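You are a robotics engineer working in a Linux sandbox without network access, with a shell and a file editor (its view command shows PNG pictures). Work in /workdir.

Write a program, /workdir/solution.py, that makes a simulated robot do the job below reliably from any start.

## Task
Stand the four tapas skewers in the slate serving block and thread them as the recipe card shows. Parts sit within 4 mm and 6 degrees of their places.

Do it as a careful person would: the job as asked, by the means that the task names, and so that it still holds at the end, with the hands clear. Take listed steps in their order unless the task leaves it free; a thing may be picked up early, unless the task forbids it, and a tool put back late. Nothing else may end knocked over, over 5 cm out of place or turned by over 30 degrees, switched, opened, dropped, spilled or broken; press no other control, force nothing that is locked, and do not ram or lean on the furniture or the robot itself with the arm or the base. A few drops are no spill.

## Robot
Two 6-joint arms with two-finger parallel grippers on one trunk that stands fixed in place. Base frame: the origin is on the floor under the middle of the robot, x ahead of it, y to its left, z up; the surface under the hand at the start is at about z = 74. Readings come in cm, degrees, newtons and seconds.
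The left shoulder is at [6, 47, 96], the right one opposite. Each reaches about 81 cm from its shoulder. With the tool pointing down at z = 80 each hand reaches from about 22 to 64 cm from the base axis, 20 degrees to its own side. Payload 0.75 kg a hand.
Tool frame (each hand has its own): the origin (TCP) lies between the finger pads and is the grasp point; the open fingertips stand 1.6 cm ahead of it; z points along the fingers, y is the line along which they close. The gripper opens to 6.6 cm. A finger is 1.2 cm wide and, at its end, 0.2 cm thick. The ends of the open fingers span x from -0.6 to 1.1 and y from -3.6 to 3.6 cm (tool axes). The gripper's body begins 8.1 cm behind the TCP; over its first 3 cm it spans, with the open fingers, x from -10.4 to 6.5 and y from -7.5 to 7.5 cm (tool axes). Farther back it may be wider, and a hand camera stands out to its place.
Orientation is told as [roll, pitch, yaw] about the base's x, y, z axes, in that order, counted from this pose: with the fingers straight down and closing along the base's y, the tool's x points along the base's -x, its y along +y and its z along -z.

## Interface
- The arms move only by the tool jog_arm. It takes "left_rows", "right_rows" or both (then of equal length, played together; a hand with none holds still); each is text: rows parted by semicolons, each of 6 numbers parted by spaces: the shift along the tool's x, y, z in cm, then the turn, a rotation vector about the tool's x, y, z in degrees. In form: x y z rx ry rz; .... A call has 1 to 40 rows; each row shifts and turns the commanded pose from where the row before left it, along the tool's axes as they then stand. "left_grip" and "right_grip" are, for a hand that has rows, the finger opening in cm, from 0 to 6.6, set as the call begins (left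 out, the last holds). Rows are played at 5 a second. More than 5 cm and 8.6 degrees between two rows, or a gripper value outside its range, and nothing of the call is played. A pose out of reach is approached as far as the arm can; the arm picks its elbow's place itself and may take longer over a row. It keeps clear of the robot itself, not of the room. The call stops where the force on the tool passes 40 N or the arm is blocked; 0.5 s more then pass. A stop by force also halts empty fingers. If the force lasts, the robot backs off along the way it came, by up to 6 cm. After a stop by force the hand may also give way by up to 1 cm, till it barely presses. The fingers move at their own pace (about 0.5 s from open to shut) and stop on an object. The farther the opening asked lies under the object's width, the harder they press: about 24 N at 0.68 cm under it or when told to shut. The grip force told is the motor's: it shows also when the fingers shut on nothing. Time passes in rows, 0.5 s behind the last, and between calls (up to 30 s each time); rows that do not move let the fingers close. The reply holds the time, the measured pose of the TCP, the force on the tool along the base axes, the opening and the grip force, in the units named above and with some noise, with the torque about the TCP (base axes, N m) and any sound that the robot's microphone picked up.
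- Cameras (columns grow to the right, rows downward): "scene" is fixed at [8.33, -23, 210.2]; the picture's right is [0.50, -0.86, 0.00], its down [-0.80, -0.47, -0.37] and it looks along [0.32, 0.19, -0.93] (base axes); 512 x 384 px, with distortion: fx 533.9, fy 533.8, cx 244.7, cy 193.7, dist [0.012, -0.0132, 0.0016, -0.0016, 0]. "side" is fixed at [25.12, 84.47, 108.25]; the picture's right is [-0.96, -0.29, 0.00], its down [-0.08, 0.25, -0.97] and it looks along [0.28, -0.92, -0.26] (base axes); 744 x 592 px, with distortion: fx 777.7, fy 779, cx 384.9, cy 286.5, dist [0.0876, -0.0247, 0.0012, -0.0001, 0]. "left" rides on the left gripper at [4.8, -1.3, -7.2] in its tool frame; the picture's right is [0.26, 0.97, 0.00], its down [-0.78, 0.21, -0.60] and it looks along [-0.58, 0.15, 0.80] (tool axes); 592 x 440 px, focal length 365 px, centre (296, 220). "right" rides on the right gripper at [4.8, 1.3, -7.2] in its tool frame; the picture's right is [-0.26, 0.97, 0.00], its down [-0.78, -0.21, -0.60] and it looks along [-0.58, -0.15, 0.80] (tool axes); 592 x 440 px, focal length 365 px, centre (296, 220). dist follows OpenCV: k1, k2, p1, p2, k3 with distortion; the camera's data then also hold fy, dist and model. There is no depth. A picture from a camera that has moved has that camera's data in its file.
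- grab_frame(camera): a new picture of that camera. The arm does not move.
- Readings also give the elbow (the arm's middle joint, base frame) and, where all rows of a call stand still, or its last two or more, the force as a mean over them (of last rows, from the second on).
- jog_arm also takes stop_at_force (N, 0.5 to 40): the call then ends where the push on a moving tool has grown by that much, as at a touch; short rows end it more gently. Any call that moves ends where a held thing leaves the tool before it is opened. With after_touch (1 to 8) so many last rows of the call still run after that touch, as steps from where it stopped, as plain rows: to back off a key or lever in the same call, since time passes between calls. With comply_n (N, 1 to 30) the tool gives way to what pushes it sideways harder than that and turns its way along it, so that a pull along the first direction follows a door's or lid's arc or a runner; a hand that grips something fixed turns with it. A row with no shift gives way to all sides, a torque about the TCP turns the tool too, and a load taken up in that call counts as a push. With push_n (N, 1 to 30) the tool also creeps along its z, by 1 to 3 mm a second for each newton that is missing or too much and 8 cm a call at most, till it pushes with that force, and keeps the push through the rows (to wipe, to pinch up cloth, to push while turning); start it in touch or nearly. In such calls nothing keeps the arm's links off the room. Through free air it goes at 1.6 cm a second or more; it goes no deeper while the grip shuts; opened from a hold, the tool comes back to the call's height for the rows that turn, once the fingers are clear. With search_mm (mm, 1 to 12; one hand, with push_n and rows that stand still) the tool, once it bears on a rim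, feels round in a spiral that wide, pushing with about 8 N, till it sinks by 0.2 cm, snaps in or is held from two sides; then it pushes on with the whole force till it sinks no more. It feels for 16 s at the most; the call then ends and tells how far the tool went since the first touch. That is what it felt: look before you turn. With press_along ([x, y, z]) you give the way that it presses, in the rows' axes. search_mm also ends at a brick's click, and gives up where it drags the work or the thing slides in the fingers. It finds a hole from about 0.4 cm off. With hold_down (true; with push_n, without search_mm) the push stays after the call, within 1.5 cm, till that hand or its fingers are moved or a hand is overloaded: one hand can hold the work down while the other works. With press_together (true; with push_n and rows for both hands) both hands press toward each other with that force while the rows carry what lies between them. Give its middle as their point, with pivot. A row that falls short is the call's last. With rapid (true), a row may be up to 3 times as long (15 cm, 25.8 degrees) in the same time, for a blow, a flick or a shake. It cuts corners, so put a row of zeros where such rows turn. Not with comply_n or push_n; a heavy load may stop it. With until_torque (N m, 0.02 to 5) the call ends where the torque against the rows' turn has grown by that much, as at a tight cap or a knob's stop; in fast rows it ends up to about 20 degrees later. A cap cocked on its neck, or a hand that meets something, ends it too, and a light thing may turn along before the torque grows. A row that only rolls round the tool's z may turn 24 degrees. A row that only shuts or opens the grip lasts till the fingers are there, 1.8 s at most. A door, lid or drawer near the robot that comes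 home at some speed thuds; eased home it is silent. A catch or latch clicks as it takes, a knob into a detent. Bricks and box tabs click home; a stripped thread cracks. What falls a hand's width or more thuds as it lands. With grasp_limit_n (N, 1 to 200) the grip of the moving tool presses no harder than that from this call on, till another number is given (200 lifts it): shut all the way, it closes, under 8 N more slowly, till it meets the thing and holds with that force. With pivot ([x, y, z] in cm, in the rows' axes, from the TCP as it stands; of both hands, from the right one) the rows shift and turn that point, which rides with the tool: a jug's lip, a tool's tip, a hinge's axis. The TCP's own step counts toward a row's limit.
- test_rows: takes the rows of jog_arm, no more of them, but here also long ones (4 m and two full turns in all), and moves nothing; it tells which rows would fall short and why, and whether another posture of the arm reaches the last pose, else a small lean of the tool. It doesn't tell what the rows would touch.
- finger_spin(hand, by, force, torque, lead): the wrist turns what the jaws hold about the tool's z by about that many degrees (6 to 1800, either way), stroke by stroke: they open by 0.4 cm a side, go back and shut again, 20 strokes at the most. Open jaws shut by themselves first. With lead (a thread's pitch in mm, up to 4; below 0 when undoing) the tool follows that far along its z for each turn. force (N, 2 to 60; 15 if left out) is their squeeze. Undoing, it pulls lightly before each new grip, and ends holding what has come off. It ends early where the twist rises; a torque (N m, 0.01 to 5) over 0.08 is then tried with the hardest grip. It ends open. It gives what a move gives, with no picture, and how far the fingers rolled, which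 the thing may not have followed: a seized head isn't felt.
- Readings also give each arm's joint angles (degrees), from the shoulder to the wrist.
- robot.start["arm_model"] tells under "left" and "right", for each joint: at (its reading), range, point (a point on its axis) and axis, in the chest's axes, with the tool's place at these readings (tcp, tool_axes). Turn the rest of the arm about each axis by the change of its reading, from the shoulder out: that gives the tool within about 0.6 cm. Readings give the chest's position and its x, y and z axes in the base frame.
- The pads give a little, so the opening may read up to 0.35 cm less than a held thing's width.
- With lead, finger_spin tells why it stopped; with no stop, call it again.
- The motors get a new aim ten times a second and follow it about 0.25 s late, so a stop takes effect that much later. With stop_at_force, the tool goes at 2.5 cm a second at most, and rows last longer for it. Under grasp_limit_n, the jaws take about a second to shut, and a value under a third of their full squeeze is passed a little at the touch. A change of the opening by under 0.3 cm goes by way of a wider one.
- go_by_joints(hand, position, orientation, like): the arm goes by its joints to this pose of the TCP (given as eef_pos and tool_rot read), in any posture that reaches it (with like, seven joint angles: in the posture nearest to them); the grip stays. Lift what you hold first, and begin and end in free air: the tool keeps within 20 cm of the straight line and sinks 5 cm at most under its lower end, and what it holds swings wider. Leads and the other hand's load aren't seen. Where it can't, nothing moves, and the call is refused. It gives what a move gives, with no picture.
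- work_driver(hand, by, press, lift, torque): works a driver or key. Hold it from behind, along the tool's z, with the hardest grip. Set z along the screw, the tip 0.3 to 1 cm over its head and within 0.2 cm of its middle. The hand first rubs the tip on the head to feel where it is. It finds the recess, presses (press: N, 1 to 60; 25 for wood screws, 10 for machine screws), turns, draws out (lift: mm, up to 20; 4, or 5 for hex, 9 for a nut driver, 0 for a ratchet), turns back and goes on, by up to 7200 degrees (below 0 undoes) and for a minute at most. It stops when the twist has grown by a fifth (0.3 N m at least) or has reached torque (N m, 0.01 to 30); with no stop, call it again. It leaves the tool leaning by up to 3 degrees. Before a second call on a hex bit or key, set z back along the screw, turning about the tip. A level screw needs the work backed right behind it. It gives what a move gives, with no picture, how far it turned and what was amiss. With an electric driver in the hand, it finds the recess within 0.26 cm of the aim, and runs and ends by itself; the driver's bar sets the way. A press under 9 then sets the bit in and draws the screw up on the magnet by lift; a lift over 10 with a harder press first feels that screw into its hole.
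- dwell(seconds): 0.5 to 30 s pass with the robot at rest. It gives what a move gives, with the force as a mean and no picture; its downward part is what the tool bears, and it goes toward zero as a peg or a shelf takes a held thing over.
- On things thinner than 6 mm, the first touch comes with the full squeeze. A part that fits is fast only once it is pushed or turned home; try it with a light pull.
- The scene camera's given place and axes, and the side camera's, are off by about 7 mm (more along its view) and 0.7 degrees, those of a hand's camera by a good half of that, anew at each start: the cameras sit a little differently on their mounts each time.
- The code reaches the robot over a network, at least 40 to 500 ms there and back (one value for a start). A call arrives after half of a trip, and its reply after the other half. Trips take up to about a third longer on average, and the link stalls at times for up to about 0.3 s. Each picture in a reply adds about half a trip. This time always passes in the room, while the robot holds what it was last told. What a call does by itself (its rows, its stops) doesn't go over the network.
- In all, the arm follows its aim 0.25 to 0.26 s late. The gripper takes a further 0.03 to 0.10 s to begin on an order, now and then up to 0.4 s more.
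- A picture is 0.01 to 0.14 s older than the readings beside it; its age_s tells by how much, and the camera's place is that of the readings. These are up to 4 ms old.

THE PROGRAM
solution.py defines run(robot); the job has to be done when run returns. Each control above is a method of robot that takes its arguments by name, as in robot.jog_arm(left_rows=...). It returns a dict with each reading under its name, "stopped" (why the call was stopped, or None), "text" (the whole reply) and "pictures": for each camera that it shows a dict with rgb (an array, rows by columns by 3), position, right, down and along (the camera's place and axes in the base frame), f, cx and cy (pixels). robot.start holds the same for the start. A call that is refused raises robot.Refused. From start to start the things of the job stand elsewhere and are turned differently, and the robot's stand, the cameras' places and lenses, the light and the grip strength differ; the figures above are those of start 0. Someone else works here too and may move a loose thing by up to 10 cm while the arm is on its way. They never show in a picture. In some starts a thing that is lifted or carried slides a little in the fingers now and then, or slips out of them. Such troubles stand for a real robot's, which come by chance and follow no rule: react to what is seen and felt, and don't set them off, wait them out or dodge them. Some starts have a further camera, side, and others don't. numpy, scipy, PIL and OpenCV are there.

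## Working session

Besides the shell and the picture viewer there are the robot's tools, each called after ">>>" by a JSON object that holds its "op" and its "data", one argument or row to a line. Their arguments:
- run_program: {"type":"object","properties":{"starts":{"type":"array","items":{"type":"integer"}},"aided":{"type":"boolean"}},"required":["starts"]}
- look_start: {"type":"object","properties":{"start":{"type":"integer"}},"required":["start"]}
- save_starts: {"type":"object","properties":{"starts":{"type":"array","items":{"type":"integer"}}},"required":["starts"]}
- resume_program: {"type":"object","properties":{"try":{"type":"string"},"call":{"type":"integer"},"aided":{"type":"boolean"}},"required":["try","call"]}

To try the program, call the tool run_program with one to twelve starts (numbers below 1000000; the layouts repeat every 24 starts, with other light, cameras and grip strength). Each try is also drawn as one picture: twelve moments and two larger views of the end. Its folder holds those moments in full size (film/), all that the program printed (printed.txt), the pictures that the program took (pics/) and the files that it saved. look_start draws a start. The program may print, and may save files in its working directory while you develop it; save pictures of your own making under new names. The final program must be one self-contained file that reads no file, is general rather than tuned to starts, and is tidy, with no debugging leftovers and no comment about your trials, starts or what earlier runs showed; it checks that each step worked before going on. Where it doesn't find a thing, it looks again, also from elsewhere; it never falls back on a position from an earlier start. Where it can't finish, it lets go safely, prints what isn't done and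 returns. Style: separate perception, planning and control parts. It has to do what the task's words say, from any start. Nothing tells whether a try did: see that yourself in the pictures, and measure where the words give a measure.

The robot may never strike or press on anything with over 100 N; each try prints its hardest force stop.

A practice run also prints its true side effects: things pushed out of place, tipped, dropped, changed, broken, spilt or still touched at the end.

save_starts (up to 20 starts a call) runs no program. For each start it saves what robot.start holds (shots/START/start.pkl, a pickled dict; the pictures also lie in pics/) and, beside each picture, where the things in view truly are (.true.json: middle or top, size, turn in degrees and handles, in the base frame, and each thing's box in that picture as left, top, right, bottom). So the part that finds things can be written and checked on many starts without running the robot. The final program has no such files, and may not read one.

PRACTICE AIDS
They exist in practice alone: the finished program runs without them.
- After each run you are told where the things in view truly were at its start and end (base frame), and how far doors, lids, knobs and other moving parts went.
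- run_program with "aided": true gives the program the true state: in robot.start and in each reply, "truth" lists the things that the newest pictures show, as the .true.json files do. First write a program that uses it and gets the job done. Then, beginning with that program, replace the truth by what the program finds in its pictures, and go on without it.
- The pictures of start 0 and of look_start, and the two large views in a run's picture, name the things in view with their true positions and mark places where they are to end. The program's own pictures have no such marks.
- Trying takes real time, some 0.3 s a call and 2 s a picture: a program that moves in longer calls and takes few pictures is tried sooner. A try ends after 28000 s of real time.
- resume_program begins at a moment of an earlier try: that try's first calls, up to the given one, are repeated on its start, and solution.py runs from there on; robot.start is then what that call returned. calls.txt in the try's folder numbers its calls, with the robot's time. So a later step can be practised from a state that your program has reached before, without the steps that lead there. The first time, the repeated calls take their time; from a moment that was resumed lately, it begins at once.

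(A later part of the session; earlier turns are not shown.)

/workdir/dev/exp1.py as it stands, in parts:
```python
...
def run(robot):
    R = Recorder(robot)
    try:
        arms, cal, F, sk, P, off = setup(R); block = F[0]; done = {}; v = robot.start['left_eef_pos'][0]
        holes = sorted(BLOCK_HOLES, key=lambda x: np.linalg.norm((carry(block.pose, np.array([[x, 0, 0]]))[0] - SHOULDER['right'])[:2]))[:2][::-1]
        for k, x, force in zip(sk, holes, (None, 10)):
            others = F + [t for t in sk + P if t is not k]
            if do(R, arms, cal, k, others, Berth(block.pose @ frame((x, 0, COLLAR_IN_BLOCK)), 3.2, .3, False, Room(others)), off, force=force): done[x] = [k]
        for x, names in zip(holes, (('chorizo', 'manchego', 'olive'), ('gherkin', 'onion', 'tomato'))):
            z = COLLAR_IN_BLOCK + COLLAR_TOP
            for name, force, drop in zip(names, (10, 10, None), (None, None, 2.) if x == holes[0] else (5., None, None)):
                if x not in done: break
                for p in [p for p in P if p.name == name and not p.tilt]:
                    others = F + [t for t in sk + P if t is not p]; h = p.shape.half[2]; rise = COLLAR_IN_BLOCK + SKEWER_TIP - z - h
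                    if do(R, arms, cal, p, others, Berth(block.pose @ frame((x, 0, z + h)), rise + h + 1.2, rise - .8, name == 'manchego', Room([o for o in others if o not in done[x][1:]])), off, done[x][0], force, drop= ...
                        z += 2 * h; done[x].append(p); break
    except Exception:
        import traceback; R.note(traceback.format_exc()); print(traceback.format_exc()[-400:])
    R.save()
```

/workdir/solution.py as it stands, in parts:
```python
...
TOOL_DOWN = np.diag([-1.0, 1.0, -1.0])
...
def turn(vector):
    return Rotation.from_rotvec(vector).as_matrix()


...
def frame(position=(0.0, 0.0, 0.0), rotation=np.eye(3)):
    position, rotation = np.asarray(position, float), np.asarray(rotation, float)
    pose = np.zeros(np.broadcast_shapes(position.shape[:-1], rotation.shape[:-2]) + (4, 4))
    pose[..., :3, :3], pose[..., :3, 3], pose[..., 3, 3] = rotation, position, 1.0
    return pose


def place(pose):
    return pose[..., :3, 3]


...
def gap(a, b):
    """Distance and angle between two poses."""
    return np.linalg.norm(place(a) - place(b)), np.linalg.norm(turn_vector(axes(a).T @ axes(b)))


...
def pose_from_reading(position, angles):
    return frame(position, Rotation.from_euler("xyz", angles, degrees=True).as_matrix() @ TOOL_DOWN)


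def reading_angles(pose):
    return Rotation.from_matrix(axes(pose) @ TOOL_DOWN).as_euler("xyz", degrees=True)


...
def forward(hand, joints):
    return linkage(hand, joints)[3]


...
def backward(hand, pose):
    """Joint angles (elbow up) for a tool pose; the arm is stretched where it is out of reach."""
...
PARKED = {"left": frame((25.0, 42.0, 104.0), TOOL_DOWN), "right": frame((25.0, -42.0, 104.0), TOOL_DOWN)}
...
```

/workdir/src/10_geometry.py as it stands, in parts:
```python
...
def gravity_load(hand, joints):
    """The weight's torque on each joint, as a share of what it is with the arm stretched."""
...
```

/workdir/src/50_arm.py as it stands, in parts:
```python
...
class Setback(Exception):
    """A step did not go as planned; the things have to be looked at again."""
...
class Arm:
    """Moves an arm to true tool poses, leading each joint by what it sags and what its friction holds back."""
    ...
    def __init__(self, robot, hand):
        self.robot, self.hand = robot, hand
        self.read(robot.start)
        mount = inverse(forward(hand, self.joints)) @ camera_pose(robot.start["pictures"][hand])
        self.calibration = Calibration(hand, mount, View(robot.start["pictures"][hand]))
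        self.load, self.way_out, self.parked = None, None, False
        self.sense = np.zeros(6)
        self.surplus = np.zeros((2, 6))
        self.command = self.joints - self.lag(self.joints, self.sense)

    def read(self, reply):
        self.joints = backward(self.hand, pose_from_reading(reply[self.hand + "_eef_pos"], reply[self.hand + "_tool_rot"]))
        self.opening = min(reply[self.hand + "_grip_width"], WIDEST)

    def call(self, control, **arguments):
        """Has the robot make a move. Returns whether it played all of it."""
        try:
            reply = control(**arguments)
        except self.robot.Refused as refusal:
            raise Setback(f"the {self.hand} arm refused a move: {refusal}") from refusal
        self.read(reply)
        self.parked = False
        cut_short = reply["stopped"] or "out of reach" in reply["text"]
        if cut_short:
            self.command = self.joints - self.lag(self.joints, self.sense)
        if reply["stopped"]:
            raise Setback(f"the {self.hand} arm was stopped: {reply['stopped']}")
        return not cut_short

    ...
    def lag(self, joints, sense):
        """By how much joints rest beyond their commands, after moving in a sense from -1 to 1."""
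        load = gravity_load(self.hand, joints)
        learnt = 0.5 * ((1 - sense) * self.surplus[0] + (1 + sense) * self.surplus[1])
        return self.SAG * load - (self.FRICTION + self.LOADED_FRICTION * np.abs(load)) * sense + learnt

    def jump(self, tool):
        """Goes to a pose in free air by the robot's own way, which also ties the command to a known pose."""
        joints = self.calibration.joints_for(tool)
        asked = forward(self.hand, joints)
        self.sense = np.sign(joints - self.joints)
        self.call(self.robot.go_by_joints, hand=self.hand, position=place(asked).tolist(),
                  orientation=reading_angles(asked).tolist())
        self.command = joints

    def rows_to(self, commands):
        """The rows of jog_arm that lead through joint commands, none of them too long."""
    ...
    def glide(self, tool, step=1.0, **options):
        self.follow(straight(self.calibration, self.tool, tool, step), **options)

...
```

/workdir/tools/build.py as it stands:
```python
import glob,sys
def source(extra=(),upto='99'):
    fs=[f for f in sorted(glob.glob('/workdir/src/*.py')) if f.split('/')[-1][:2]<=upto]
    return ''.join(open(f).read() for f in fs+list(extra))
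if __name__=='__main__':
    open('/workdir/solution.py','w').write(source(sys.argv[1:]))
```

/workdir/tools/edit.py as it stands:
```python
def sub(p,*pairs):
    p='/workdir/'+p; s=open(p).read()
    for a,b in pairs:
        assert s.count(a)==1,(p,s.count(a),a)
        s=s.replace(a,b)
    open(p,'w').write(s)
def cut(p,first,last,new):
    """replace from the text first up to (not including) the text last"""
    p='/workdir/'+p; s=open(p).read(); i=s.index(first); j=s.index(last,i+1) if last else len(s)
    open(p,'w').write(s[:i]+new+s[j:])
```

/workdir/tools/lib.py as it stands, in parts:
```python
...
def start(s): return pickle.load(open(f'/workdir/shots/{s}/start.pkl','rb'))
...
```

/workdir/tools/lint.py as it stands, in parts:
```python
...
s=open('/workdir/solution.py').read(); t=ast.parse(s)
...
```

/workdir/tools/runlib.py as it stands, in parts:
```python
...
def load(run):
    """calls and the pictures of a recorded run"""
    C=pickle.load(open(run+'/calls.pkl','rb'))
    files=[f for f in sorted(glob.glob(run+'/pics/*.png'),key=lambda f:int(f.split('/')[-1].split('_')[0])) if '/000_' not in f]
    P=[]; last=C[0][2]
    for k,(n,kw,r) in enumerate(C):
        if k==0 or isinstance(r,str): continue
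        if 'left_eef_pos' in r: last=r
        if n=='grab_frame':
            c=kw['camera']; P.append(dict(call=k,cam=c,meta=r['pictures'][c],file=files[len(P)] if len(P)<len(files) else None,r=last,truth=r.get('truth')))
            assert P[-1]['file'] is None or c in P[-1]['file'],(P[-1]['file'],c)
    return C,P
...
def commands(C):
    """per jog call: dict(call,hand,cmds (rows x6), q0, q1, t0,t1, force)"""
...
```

```bash
cd /workdir; cat > tools/_b.py <<'E'
from runlib import *
def resid(run,a,b):
    C,P=load('/workdir/runs/'+run)
    for c in commands(C):
        if a<=c['call']<=b:
            h=c['hand']; load_=gravity_load(h,c['q1'])
            print(c['call'],h[0],len(c['cmds']),'q',np.degrees(c['q1']).round(1),'res',np.degrees(c['q1']-c['cmds'][-1]-Arm.SAG*load_).round(2),c['force'],C[c['call']][2]['text'].split('\n')[0][:70])
resid('031_start70023',585,616); resid('031_start70023',668,690)
print(); resid('034_start96012',292,322)
E
./py tools/_b.py
```

```text
585 r 22 q [ 17.  -31.8  33.8  -5.1  88.2  14. ] res [ 0.02 -0.01 -0.2   0.23 -0.31 -0.14] [1.3, 0.5, 0.3] clock: 1395.8
586 l 21 q [-70.3  30.8  -0.1  -4.3  52.1  25.3] res [ 0.97 -1.13 -0.06 -0.02  1.43 -0.83] [-1.8, 3.5, 0.7] clock: 1401.0
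588 l 11 q [-57.9  27.7   8.5 -23.   40.   53.4] res [ 0.8   0.02 -0.14  0.89  0.63 -1.39] [3.1, -3.1, -1.4] clock: 1404.7
590 l 8 q [-59.7  34.1   7.5 -25.8  35.6  55.3] res [ 1.04 -1.48  1.05  0.55 -0.31 -0.88] [-2.5, 3.5, 0.2] clock: 1407.8
592 l 6 q [-60.4  38.5   4.5 -26.9  34.9  55.8] res [ 1.2  -1.49  1.07  0.01  0.29 -0.74] [-1.5, 3.3, 1.5] clock: 1410.5
594 l 4 q [-60.4  39.1   4.1 -26.8  34.8  55.6] res [ 1.25 -1.45  1.03 -0.47  0.42  0.07] [-0.8, 4.4, 1.6] clock: 1412.8
595 l 7 q [-60.6  39.2   4.  -26.   34.4  55.1] res [ 1.07 -1.42  0.97  0.26  0.04 -0.43] [-1.8, 3.5, 1.8] clock: 1415.6
596 l 7 q [-60.6  35.1   3.4 -23.3  39.6  51.6] res [ 1.03  0.3   0.57  0.31  0.43 -0.65] [-0.7, 1.1, -3.4] clock: 1417.9
598 l 16 q [-39.5  40.3 -29.5  -5.6  54.9  -7.4] res [ 1.14 -1.75  1.4   0.28 -0.18 -0.55] [-5.0, 4.0, 0.3] clock: 1422.5
600 l 9 q [-29.2  30.6 -10.6  -7.8  39.8   9.9] res [ 1.17 -0.26  0.57  0.45  0.51 -0.7 ] [4.7, -3.7, -1.1] clock: 1425.8
602 l 12 q [-34.   48.2 -45.4  -4.5  68.7   1.3] res [ 1.36 -2.2   2.04 -0.17 -0.43 -0.08] [-6.7, 4.9, -0.9] clock: 1429.6
604 l 4 q [-34.   47.3 -42.9  -3.6  65.6   1. ] res [ 1.52  0.19  0.36 -0.41  0.51  0.27] [8.0, -6.2, 0.0] clock: 1432.0
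605 l 4 q [-33.7  47.3 -41.9  -3.5  65.1   0.8] res [ 1.19 -2.22  1.84  0.17 -0.53 -0.41] [1.4, -1.0, 1.1] clock: 1433.7
606 l 4 q [-34.2  47.3 -40.8  -3.8  64.1   1.1] res [ 1.29 -0.81  2.06 -0.08 -0.69 -0.06] [5.7, -4.4, -0.3] clock: 1435.3
607 l 4 q [-34.2  46.6 -40.7  -3.8  64.2   1.1] res [ 1.19 -0.13  1.13 -0.11  0.01 -0.08] [5.1, -3.4, -1.1] clock: 1437.0
608 l 3 q [-34.2  46.6 -40.5  -3.8  63.5   1.1] res [ 1.19 -0.94  1.27 -0.12 -0.01 -0.03] [3.9, -3.1, 1.3] clock: 1438.5
609 l 3 q [-34.2  46.6 -40.5  -3.8  63.6   1.1] res [ 1.19 -0.86  0.91 -0.12  0.2  -0.03] [4.3, -2.1, 0.8] clock: 1439.9
610 l 3 q [-34.2  46.6 -40.5  -3.8  63.6   1.1] res [ 1.19 -0.86  0.9  -0.12  0.42 -0.03] [2.3, -0.8, -0.3] clock: 1441.4
611 l 3 q [-34.2  46.5 -40.3  -3.8  62.8   1.2] res [ 1.19 -0.93  1.07 -0.14 -0.18  0.03] [5.0, -4.3, -0.1] clock: 1442.8
612 l 3 q [-34.2  46.6 -40.1  -3.8  63.8   1.1] res [ 1.19 -0.75  1.01 -0.12 -0.39 -0.04] [4.7, -3.9, 0.0] clock: 1444.3
613 l 3 q [-34.2  46.5 -39.9  -3.8  63.2   0.9] res [ 1.2  -0.87  1.28 -0.13  0.1  -0.28] [3.1, -1.3, 0.5] clock: 1445.8
614 l 5 q [-33.8  46.6 -39.1  -3.8  62.6   1.1] res [ 1.26 -2.94  1.62 -0.12 -0.76 -0.06] [-0.9, 0.8, 7.4] clock: 1447.7
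615 l 5 q [-34.1  47.7 -44.1  -3.   67.7   0.4] res [ 1.41 -2.28  2.45 -0.1  -0.89 -0.03] [-6.9, 5.5, -1.2] clock: 1449.5
616 l 9 q [-41.5  42.  -34.6   2.4  56.6 -18.2] res [ 1.29 -0.37  1.22 -0.35 -0.15  0.03] [5.0, -4.8, -0.1] clock: 1452.2
668 l 5 q [-34.   49.8 -45.6  -3.2  68.    0.7] res [ 1.17 -2.63  1.13 -0.14 -0.57 -0.01] [2.3, -1.5, 7.2] clock: 1536.1
669 l 5 q [-34.3  52.1 -53.3  -2.7  75.6   0.8] res [ 1.38 -2.77  3.3  -0.21 -1.13 -0.17] [-5.7, 4.1, -0.9] clock: 1537.9
670 l 13 q [-38.8  31.7 -10.7  11.6  36.  -12.8] res [ 1.25  0.05  0.13 -0.34  0.63  0.01] [4.6, -3.5, -0.4] clock: 1541.4
672 l 10 q [-45.9  42.5 -34.2  12.2  61.7 -12.3] res [ 1.22 -2.16  1.99 -0.19 -0.4  -0.24] [-4.0, 6.0, -0.7] clock: 1544.9
674 l 9 q [-33.9  51.6 -52.2  -3.   74.8   0.6] res [ 1.35 -2.24  2.22  0.16 -0.61 -0.38] [-7.8, 4.8, -2.1] clock: 1548.1
676 l 4 q [-34.   51.3 -51.3  -3.2  73.5   1.3] res [ 1.33  0.08  0.61  0.27  0.38 -0.26] [3.5, -3.1, -1.8] clock: 1550.5
677 l 4 q [-33.7  51.2 -50.   -3.3  72.7   1.4] res [ 1.12 -2.42  2.2  -0.06 -0.9  -0.08] [1.2, -1.2, 2.3] clock: 1552.2
678 l 4 q [-33.8  51.2 -50.2  -3.4  73.1   1.4] res [ 1.51 -0.78  0.8  -0.14  0.43 -0.06] [2.4, -1.1, 1.0] clock: 1553.9
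679 l 4 q [-33.9  51.1 -49.7  -3.3  72.2   1.3] res [ 1.4  -0.89  1.37 -0.03  0.23 -0.12] [1.0, 0.7, -0.2] clock: 1555.5
680 l 3 q [-33.9  51.1 -49.6  -3.3  71.7   1.4] res [ 1.39 -0.91  1.01 -0.05  0.01 -0.03] [4.5, -3.4, 0.5] clock: 1557.0
681 l 3 q [-33.9  51.1 -49.   -3.2  72.7   1.3] res [ 1.37 -0.86  1.41 -0.02 -0.36 -0.1 ] [0.1, -0.5, -0.9] clock: 1558.5
682 l 4 q [-34.   50.6 -48.9  -3.2  71.5   1.3] res [ 1.35 -0.18  1.26 -0.    0.11 -0.17] [5.8, -5.0, -0.6] clock: 1560.1
683 l 3 q [-33.9  50.6 -48.5  -3.4  71.    1.3] res [ 1.36 -0.86  1.35 -0.12 -0.25 -0.09] [0.6, -1.4, -1.2] clock: 1561.6
684 l 3 q [-34.1  50.5 -48.2  -3.1  71.    1.1] res [ 1.17 -0.88  1.16  0.14 -0.23 -0.33] [2.2, -1.0, -0.7] clock: 1563.1
685 l 3 q [-34.1  50.1 -47.9  -3.2  70.7   1.2] res [ 1.27 -0.2   1.23  0.02 -0.17 -0.25] [7.2, -5.5, 0.0] clock: 1564.5
686 l 6 q [-33.8  51.5 -47.5  -3.2  70.6   1.1] res [ 1.12 -1.91  1.29  0.03 -0.33 -0.3 ] [-3.5, 2.0, 0.4] clock: 1566.6
688 l 7 q [-34.1  53.3 -47.7  -3.2  69.5   1.4] res [ 1.24 -1.79  1.52  0.03  0.21 -0.24] [-6.5, 3.9, 0.6] clock: 1569.5
689 l 7 q [-34.1  53.9 -45.2  -3.4  66.3   1.5] res [ 1.24 -1.92  1.02 -0.16  0.05  0.13] [0.8, -0.4, 2.7] clock: 1571.8
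690 l 6 q [-34.   54.9 -44.   -2.8  64.4   1.3] res [ 1.27 -1.87  0.62  0.    0.51  0.17] [-0.5, 1.1, 4.2] clock: 1573.8

292 l 6 q [-48.5  35.1  17.2  -5.9  67.7  -5.6] res [ 0.08 -0.22 -1.17  0.2   0.71  0.07] [-0.1, -1.3, 1.2] clock: 605.9
294 l 4 q [-48.5  35.2  18.   -6.   66.6  -5.8] res [ 0.11 -0.37 -0.74  0.12  0.13  0.16] [-0.2, 0.1, 1.4] clock: 607.5
295 l 7 q [-48.6  35.4  18.   -5.9  66.6  -5.8] res [ 0.05 -0.19 -0.7   0.16  0.12  0.11] [2.7, -2.4, 5.5] clock: 610.0
296 l 7 q [-48.6  30.4  18.5  -5.8  71.6  -5.8] res [ 0.09  1.28 -0.85 -0.1  -0.05  0.29] [1.5, -3.3, -2.8] clock: 612.0
298 l 31 q [-40.9  36.1 -17.1  21.4  37.8 141.1] res [-0.15 -0.33 -0.39 -0.04  0.33 -0.12] [-4.9, 3.0, 0.6] clock: 618.9
300 l 11 q [-44.9  51.  -46.3  21.7  59.8 144.6] res [ 0.23 -0.47 -0.26 -0.19 -0.2  -0.06] [-4.7, 4.8, -1.1] clock: 621.8
302 l 9 q [-37.4  58.8 -62.2   6.5  66.  163.8] res [ 0.03  0.95 -3.15 -0.03  1.49 -0.01] [-6.4, 5.9, -1.0] clock: 624.3
304 l 4 q [-37.8  66.  -77.8   6.2  74.7 164.9] res [ 0.04  2.54 -6.43  0.1   2.94  0.08] [-2.0, 1.0, 0.3] clock: 625.9
305 l 5 q [-37.9  66.1 -76.7   6.3  73.8 164.9] res [ 0.03 -1.06  0.49 -0.03 -0.49  0.13] [-1.5, 0.6, 0.3] clock: 627.4
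306 l 4 q [-37.8  65.2 -73.8   6.3  73.6 164.5] res [-0.09 -0.64  3.31 -0.02 -1.96 -0.2 ] [3.5, -2.5, -2.0] clock: 628.8
307 l 3 q [-37.8  66.3 -76.8   6.2  75.3 164.8] res [-0.16  1.88 -2.13 -0.14  0.91  0.08] [-0.6, 0.3, -1.7] clock: 630.0
308 l 3 q [-37.6  65.9 -76.9   6.2  74.1 164.9] res [-0.07 -0.37 -1.02 -0.1   0.05  0.14] [-0.1, 0.4, 1.4] clock: 631.1
309 l 3 q [-37.7  65.2 -71.9   6.3  72.3 164.5] res [ 0.1  -0.9   3.96  0.02 -2.67 -0.23] [5.8, -4.7, -1.0] clock: 632.3
310 l 5 q [-37.7  65.9 -78.8   6.2  76.4 165.2] res [ 0.16  2.55 -6.03 -0.14  2.76  0.46] [-0.5, 0.5, 0.1] clock: 633.9
311 l 9 q [-37.7  66.6 -78.    6.2  76.  165.1] res [ 0.02 -3.99 -0.07 -0.1  -0.12  0.35] [-0.7, 0.4, 1.7] clock: 634.7
312 l 3 q [-37.7  65.9 -76.6   6.   75.5 165. ] res [-0.13 -3.84  1.55  0.12 -1.02 -0.13] [0.0, 0.6, -1.5] clock: 635.8
313 l 40 q [-32.2  39.9  -4.1  -7.   80.2 -10.1] res [-0.19 -4.04 -0.23  0.    0.1   0.12] [2.4, -0.2, 1.5] clock: 645.1
314 l 3 q [-32.2  41.1  -4.   -7.3  78.8  -9.9] res [-0.18 -3.87 -0.27 -0.35 -0.09  0.15] [0.9, -0.1, 1.0] clock: 646.3
316 l 6 q [-32.4  44.5  -6.   -6.8  78.3 -10.5] res [ 0.21 -3.63  0.06 -0.63  0.11  0.55] [-3.4, 2.5, 1.7] clock: 648.2
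317 l 6 q [-32.7  45.8  -6.6  -6.3  77.3 -10.4] res [ 0.   -3.48 -0.11 -0.3   0.31  0.13] [-3.0, 2.0, 1.0] clock: 649.9
318 l 4 q [-32.6  45.8  -6.8  -6.3  77.3 -10.4] res [ 0.04 -3.45 -0.24 -0.37  0.29  0.17] [-3.5, 1.9, 1.5] clock: 651.5
319 l 6 q [-32.5  39.   -3.9  -6.9  77.9 -10.1] res [-0.39 -2.2  -0.2   0.07 -0.42 -0.03] [3.5, -2.7, -3.7] clock: 653.3
320 l 7 q [-33.8  39.4  -5.4  -7.3  84.2 -11.5] res [ 0.1  -3.68  0.38 -0.15 -0.43  0.65] [-2.6, 1.3, 0.8] clock: 655.3
322 l 9 q [-18.3  36.5  -1.6 -23.2  77.4  11.4] res [ 0.13 -1.89 -0.28 -0.68  0.14  0.66] [3.7, -0.1, -2.4] clock: 658.9
```

```bash
cd /workdir; cat > tools/_b.py <<'E'
from runlib import *
import re,collections
kinds=collections.Counter()
for run in sorted(glob.glob('/workdir/runs/03[1-5]_*')):
    if not os.path.exists(run+'/calls.pkl'): continue
    C=pickle.load(open(run+'/calls.pkl','rb'))
    for k,(n,kw,r) in enumerate(C):
        if k==0 or isinstance(r,str) or n=='grab_frame': continue
        for l in r['text'].split('\n'):
            if not re.match(r'(clock|left_|right_|chest)',l):
                key=re.sub(r'[-\d.]+','#',l)[:150]; kinds[key]+=1
                if 'reach' in l or 'short' in l: print(run[-15:],k,l[:260])
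for k,v in kinds.most_common(30): print(v,k)
E
./py tools/_b.py
```

```text
/031_start70009 192 right hand out of reach, approached as far as the arm can: row 4 (row 4: joint 2 at its end (1 is at the shoulder); short by 0.4 cm and 1.0 degrees)
/031_start70023 214 right hand out of reach, approached as far as the arm can: row 1 (row 1: the arm would meet the robot's body; short by 0.5 cm and 0.0 degrees)
/031_start70023 283 right hand out of reach, approached as far as the arm can: row 2 (row 2: the arm would meet the robot's body; short by 0.5 cm and 0.0 degrees)
/031_start70023 586 left hand out of reach, approached as far as the arm can: row 18 (row 18: the arm would meet the robot's body; short by 0.8 cm and 1.0 degrees)
/034_start96012 311 left hand out of reach, approached as far as the arm can: row 1 (row 1: the arm is stretched; short by 0.9 cm and 1.0 degrees)
17340 right joints allow a turn about the tool's z of: [#, #]
15503 left joints allow a turn about the tool's z of: [#, #]
468 stops so far: #, the hardest at # N
184 stops so far: #
2 right hand out of reach, approached as far as the arm can: row # (row #: the arm would meet the robot's body; short by # cm and # degrees)
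1 right hand out of reach, approached as far as the arm can: row # (row #: joint # at its end (# is at the shoulder); short by # cm and # degrees)
1 stopped in row # (right hand): the force on the tool passed its limit at # N (the readings are from after the stop); the commanded pose is now the mea
1 stopped in row # (right hand): the held thing left the tool; the commanded pose is now the measured one
1 left hand out of reach, approached as far as the arm can: row # (row #: the arm would meet the robot's body; short by # cm and # degrees)
1 stopped in row # (right hand): the arm was blocked (hand on something outside); the commanded pose is now the measured one
1 left hand out of reach, approached as far as the arm can: row # (row #: the arm is stretched; short by # cm and # degrees)
```

```bash
cd /workdir; cat > tools/_e.py <<'E'
from edit import *
sub('src/50_arm.py',
('''        self.surplus = np.zeros((2, 6))
        self.command = self.joints - self.lag(self.joints, self.sense)
''','''        self.surplus = np.zeros((2, 6))
        self.reckon_command()
'''),
('''    def call(self, control, **arguments):
''','''    def reckon_command(self, doubtful=True):
        """Works out the command from the readings, which tell it well only after a long move in free air."""
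        self.command, self.command_in_doubt = self.joints - self.lag(self.joints, self.sense), doubtful

    def call(self, control, **arguments):
'''),
('''        if cut_short:
            self.command = self.joints - self.lag(self.joints, self.sense)
''','''        if cut_short:
            self.reckon_command()
'''),
('''        self.command = joints

''','''        self.command, self.command_in_doubt = joints, False

'''),
('''            self.command = self.joints - self.lag(self.joints, self.sense)
            raise Setback(f"the {self.hand} arm fell short of its way")
        if free and reached:
''','''            self.reckon_command()
            raise Setback(f"the {self.hand} arm fell short of its way")
        if free and reached and self.command_in_doubt:
            self.reckon_command(doubtful=len(path) < 5)
        elif free and reached:
'''))
E
cd tools && python3 _e.py && cd .. && cat > tools/_b.py <<'E'
from lib import *
class Mock:
    Refused=KeyError
    def __init__(s):
        s.start=start(0); s.cmd=pose_from_reading(s.start['left_eef_pos'],s.start['left_tool_rot']); s.q=backward('left',s.cmd); s.cut=None
    def settle(s):
        c=backward('left',s.cmd); l=gravity_load('left',c); f=Arm.FRICTION+Arm.LOADED_FRICTION*abs(l); c=c+Arm.SAG*l; s.q=np.clip(s.q,c-f,c+f)
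    def reply(s,text=''):
        p=forward('left',s.q); return dict(left_eef_pos=place(p),left_tool_rot=reading_angles(p),left_grip_width=6.6,stopped=None,text=text)
    def go_by_joints(s,hand,position,orientation): s.cmd=pose_from_reading(position,orientation); s.settle(); return s.reply()
    def jog_arm(s,left_rows,**k):
        for row in left_rows.split(';'):
            if s.cut: s.cut=None; return s.reply('out of reach')
            v=np.array(row.split(),float); s.cmd=s.cmd@frame(v[:3],turn(np.radians(v[3:]))); s.settle()
        return s.reply()
for fix in (False,True):
    m=Mock(); a=Arm(m,'left'); a.jump(PARKED['left']); out=[]
    P=[(45,10,90),(50,5,95),(50,5,94),(40,15,85),(50,2,92),(50,2,90),(50,2,89),(45,5,95)]
    for i,p in enumerate(P):
        m.cut=i==2; T=frame(p,TOOL_DOWN); a.glide(T,1.0)
        if not fix: a.command_in_doubt=False
        out.append(round(float(gap(a.tool,T)[0]),2))
    print(fix,out)
E
./py tools/_b.py; python3 tools/build.py; python3 tools/lint.py; ./py -c "import solution; print('ok')"; diff keep/solution_037.py solution.py; cp solution.py keep/solution_039.py; cp -r src keep/src_039
```

```text
False [0.0, 3.14, 3.0, 0.82, 4.76, 3.76, 4.08, 1.17]
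True [0.0, 3.14, 3.0, 0.82, 4.31, 3.55, 3.72, 0.47]
undefined []
2740 lines, longest 129 over 125: 5
ok
2045c2045
<         self.command = self.joints - self.lag(self.joints, self.sense)
---
>         self.reckon_command()
2050a2051,2054
>     def reckon_command(self, doubtful=True):
>         """Works out the command from the readings, which tell it well only after a long move in free air."""
>         self.command, self.command_in_doubt = self.joints - self.lag(self.joints, self.sense), doubtful
> 
2061c2065
<             self.command = self.joints - self.lag(self.joints, self.sense)
---
>             self.reckon_command()
2083c2087
<         self.command = joints
---
>         self.command, self.command_in_doubt = joints, False
2113c2117
<             self.command = self.joints - self.lag(self.joints, self.sense)
---
>             self.reckon_command()
2115c2119,2121
<         if free and reached:
---
>         if free and reached and self.command_in_doubt:
>             self.reckon_command(doubtful=len(path) < 5)
>         elif free and reached:
```

```bash
cd /workdir; sed -i 's/^    P=.*/    print("old spans",[round(float(a.calibration.span(frame(p,TOOL_DOWN))),1) for p in [(45,10,90),(50,5,95),(50,2,92)]]); P=[(45,20,86),(48,15,93),(48,15,92),(40,25,84),(48,14,92),(48,14,90),(48,14,89),(42,18,95)]/' tools/_b.py; ./py tools/_b.py; cmp solution.py keep/solution_039.py && python3 tools/lint.py; md5sum solution.py
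```

```text
old spans [55.5, 63.7, 64.9]
False [0.01, 0.0, 1.0, 0.54, 0.62, 0.34, 0.12, 0.17]
old spans [55.5, 63.7, 64.9]
True [0.01, 0.0, 1.0, 0.54, 0.02, 0.02, 0.0, 0.01]
undefined []
2740 lines, longest 129 over 125: 5
c968b2f5ab672aa1bdfc420fefb444cf  solution.py
```

```bash
cd /workdir && md5sum solution.py keep/solution_039.py keep/solution_037.py && python3 tools/lint.py; wc -l solution.py; diff keep/solution_037.py solution.py; cat tools/end038.txt | head -20
```

```text
c968b2f5ab672aa1bdfc420fefb444cf  solution.py
c968b2f5ab672aa1bdfc420fefb444cf  keep/solution_039.py
88cb4ae1b22e9a2f70ab7a83e9f9c26f  keep/solution_037.py
undefined []
2740 lines, longest 129 over 125: 5
2739 solution.py
2045c2045
<         self.command = self.joints - self.lag(self.joints, self.sense)
---
>         self.reckon_command()
2050a2051,2054
>     def reckon_command(self, doubtful=True):
>         """Works out the command from the readings, which tell it well only after a long move in free air."""
>         self.command, self.command_in_doubt = self.joints - self.lag(self.joints, self.sense), doubtful
> 
2061c2065
<             self.command = self.joints - self.lag(self.joints, self.sense)
---
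>             self.reckon_command()
2083c2087
<         self.command = joints
---
>         self.command, self.command_in_doubt = joints, False
2113c2117
<             self.command = self.joints - self.lag(self.joints, self.sense)
---
>             self.reckon_command()
2115c2119,2121
<         if free and reached:
---
>         if free and reached and self.command_in_doubt:
>             self.reckon_command(doubtful=len(path) < 5)
>         elif free and reached:
132011 49.3 -9.6 -87;s 48.8 -0.6 81.5;c 48.7 -0.5 80;m 49.4 -12.7 81.7 -86;v 49.5 -12.7 83.9;g 49.1 -6.6 80.3;o 49.8 -18.5 82.1;t 49.1 -6.6 84.3;s 49.5 -12.6 81.5;c 49.4 -12.6 80;m 48.8 -0.6 81.7 3;v 48.8 -0.5 83.9;s 49.1 -6.6 81.5;g 49.8 -18.5 80.3;o 49.2 -6.7 82.1;t 49.8 -18.6 84.3
132012 55.3 0.3 -133;s 49.1 -6.3 81.5;c 61.4 6.8 80;m 61.3 6.9 81.7 -133;v 53.2 -2.0 83.9;s 61.4 6.8 81.5;g 49.1 -6.3 80.3;o 49.2 -6.2 82.1;t 57.3 2.4 84.3;s 57.3 2.5 81.5;c 53.3 -2.0 80;m 53.3 -2.0 81.7 -43;v 61.5 6.8 83.9;s 53.2 -1.9 81.5;g 57.4 2.5 80.3;o 57.4 2.5 82.1
132013 50.1 0.7 -101;s 51.9 9.6 81.5;c 49.5 -2.2 80;m 51.9 9.6 81.7 169;v 51.8 9.5 83.9;s 48.4 -8.1 81.5;g 48.3 -8.1 80.3;o 50.7 3.6 82.1;t 50.7 3.7 84.3;s 50.7 3.7 81.5;c 51.8 9.7 80;m 49.5 -2.2 81.7 78;v 49.5 -2.1 83.9;s 49.6 -2.2 81.5;g 50.7 3.7 80.3;o 48.4 -8.1 82.1
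132014 36.3 -18.2 90;s 36.2 -9.3 81.5;c 36.2 -9.3 80;m 36.3 -21.3 81.7 -89;v 36.3 -9.2 83.9;s 36.3 -15.2 81.5;g 36.4 -27.2 80.3;o 36.4 -27.3 82.1;t 36.3 -15.2 84.3;s 36.3 -21.2 81.5;c 36.3 -21.2 80;m 36.1 -9.3 81.7 -91;v 36.2 -21.2 83.9;s 36.3 -27.3 81.5;g 36.2 -15.3 80.3;o 36.3 -15.3 82.1
132016 51.2 -19.1 -87;s 51.3 -22.1 81.5;c 51.2 -22.1 80;m 50.6 -10.1 81.7 3;v 51.3 -22.1 83.9;s 51.7 -28.2 81.5;g 51.0 -16.0 80.3;o 51.7 -28.1 82.1;t 51.0 -16.1 84.3;s 51.1 -16.1 81.5;c 50.6 -10.2 80;m 51.3 -22.1 81.7 3;v 50.7 -10.1 83.9;s 50.7 -10.2 81.5;g 51.7 -28.3 80.3;o 51.1 -16.1 82.1
132017 37.7 2.0 160;s 46.1 -1.1 81.5;c 29.3 5.1 80;m 29.1 5.1 81.7 -20;v 29.1 5.0 83.9;s 34.8 3.0 81.5;g 46.1 -1.1 80.3;o 34.8 3.1 82.1;t 46.1 -1.0 84.3;s 29.2 5.1 81.5;c 40.4 1.1 80;m 40.4 1.0 81.7 161;v 40.4 1.0 83.9;s 40.5 1.0 81.5;g 34.8 3.0 80.3;o 46.0 -1.2 82.1
132018 39.9 -14.8 169;s 48.7 -16.5 81.5;c 42.9 -15.3 80;m 42.9 -15.4 81.7 79;v 43.0 -15.2 83.9;s 42.9 -15.3 81.5;g 48.6 -16.5 80.3;o 36.9 -14.2 82.1;t 36.9 -14.1 84.3;s 37.0 -14.2 81.5;c 31.1 -13.0 80;m 31.2 -13.1 81.7 169;v 31.2 -13.1 83.9;s 31.1 -13.1 81.5;g 37.0 -14.1 80.3;o 48.6 -16.5 82.1
132019 52.0 3.0 -90;s 52.0 12.0 81.5;c 52.0 0.1 80;m 52.1 0.0 81.7 -90;v 52.1 0.0 83.9;s 52.0 -6.0 81.5;g 52.1 5.9 80.3;o 52.1 -6.0 82.1;t 51.9 6.0 84.3;s 52.0 6.0 81.5;c 52.1 11.9 80;m 51.9 11.9 81.7 0;v 52.1 11.9 83.9;s 52.0 0.0 81.5;g 52.0 -6.0 80.3;o 52.0 5.9 82.1
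132020 47.5 0.4 13;s 38.8 -1.7 81.5;c 44.5 -0.3 80;m 56.3 2.6 81.7 -76;v 56.3 2.5 83.9;s 56.3 2.5 81.5;g 50.4 1.0 80.3;o 38.7 -1.6 82.1;t 38.8 -1.8 84.3;s 44.6 -0.3 81.5;c 56.3 2.6 80;m 44.6 -0.2 81.7 14;v 44.6 -0.2 83.9;s 50.5 1.1 81.5;g 38.7 -1.7 80.3;o 50.4 1.0 82.1
132021 35.8 0.4 -16;s 27.2 3.0 81.5;c 27.1 3.0 80;m 27.1 3.1 81.7 -17;v 27.2 3.0 83.9;s 32.9 1.3 81.5;g 32.9 1.2 80.3;o 32.9 1.2 82.1;t 44.3 -2.2 84.3;s 38.7 -0.5 81.5;c 38.7 -0.5 80;m 38.7 -0.6 81.7 73;v 38.7 -0.6 83.9;s 44.4 -2.2 81.5;g 44.5 -2.1 80.3;o 44.3 -2.3 82.1
132022 39.6 9.5 -21;s 31.2 12.7 81.5;c 31.2 12.7 80;m 31.2 12.8 81.7 68;v 31.3 12.7 83.9;s 42.4 8.4 81.5;g 36.8 10.6 80.3;o 36.8 10.6 82.1;t 36.9 10.5 84.3;s 48.0 6.2 81.5;c 42.4 8.4 80;m 42.4 8.4 81.7 68;v 42.4 8.4 83.9;s 36.8 10.6 81.5;g 48.0 6.1 80.3;o 48.1 6.2 82.1
132023 50.7 5.8 -86;s 50.1 14.8 81.5;c 50.1 14.8 80;m 50.8 2.8 81.7 92;v 50.1 14.7 83.9;s 50.9 2.7 81.5;g 51.3 -3.3 80.3;o 50.5 8.9 82.1;t 51.3 -3.3 84.3;s 50.5 8.8 81.5;c 50.9 2.8 80;m 50.0 14.9 81.7 -177;v 51.0 2.8 83.9;s 51.3 -3.2 81.5;g 50.5 8.8 80.3;o 51.2 -3.2 82.1
```

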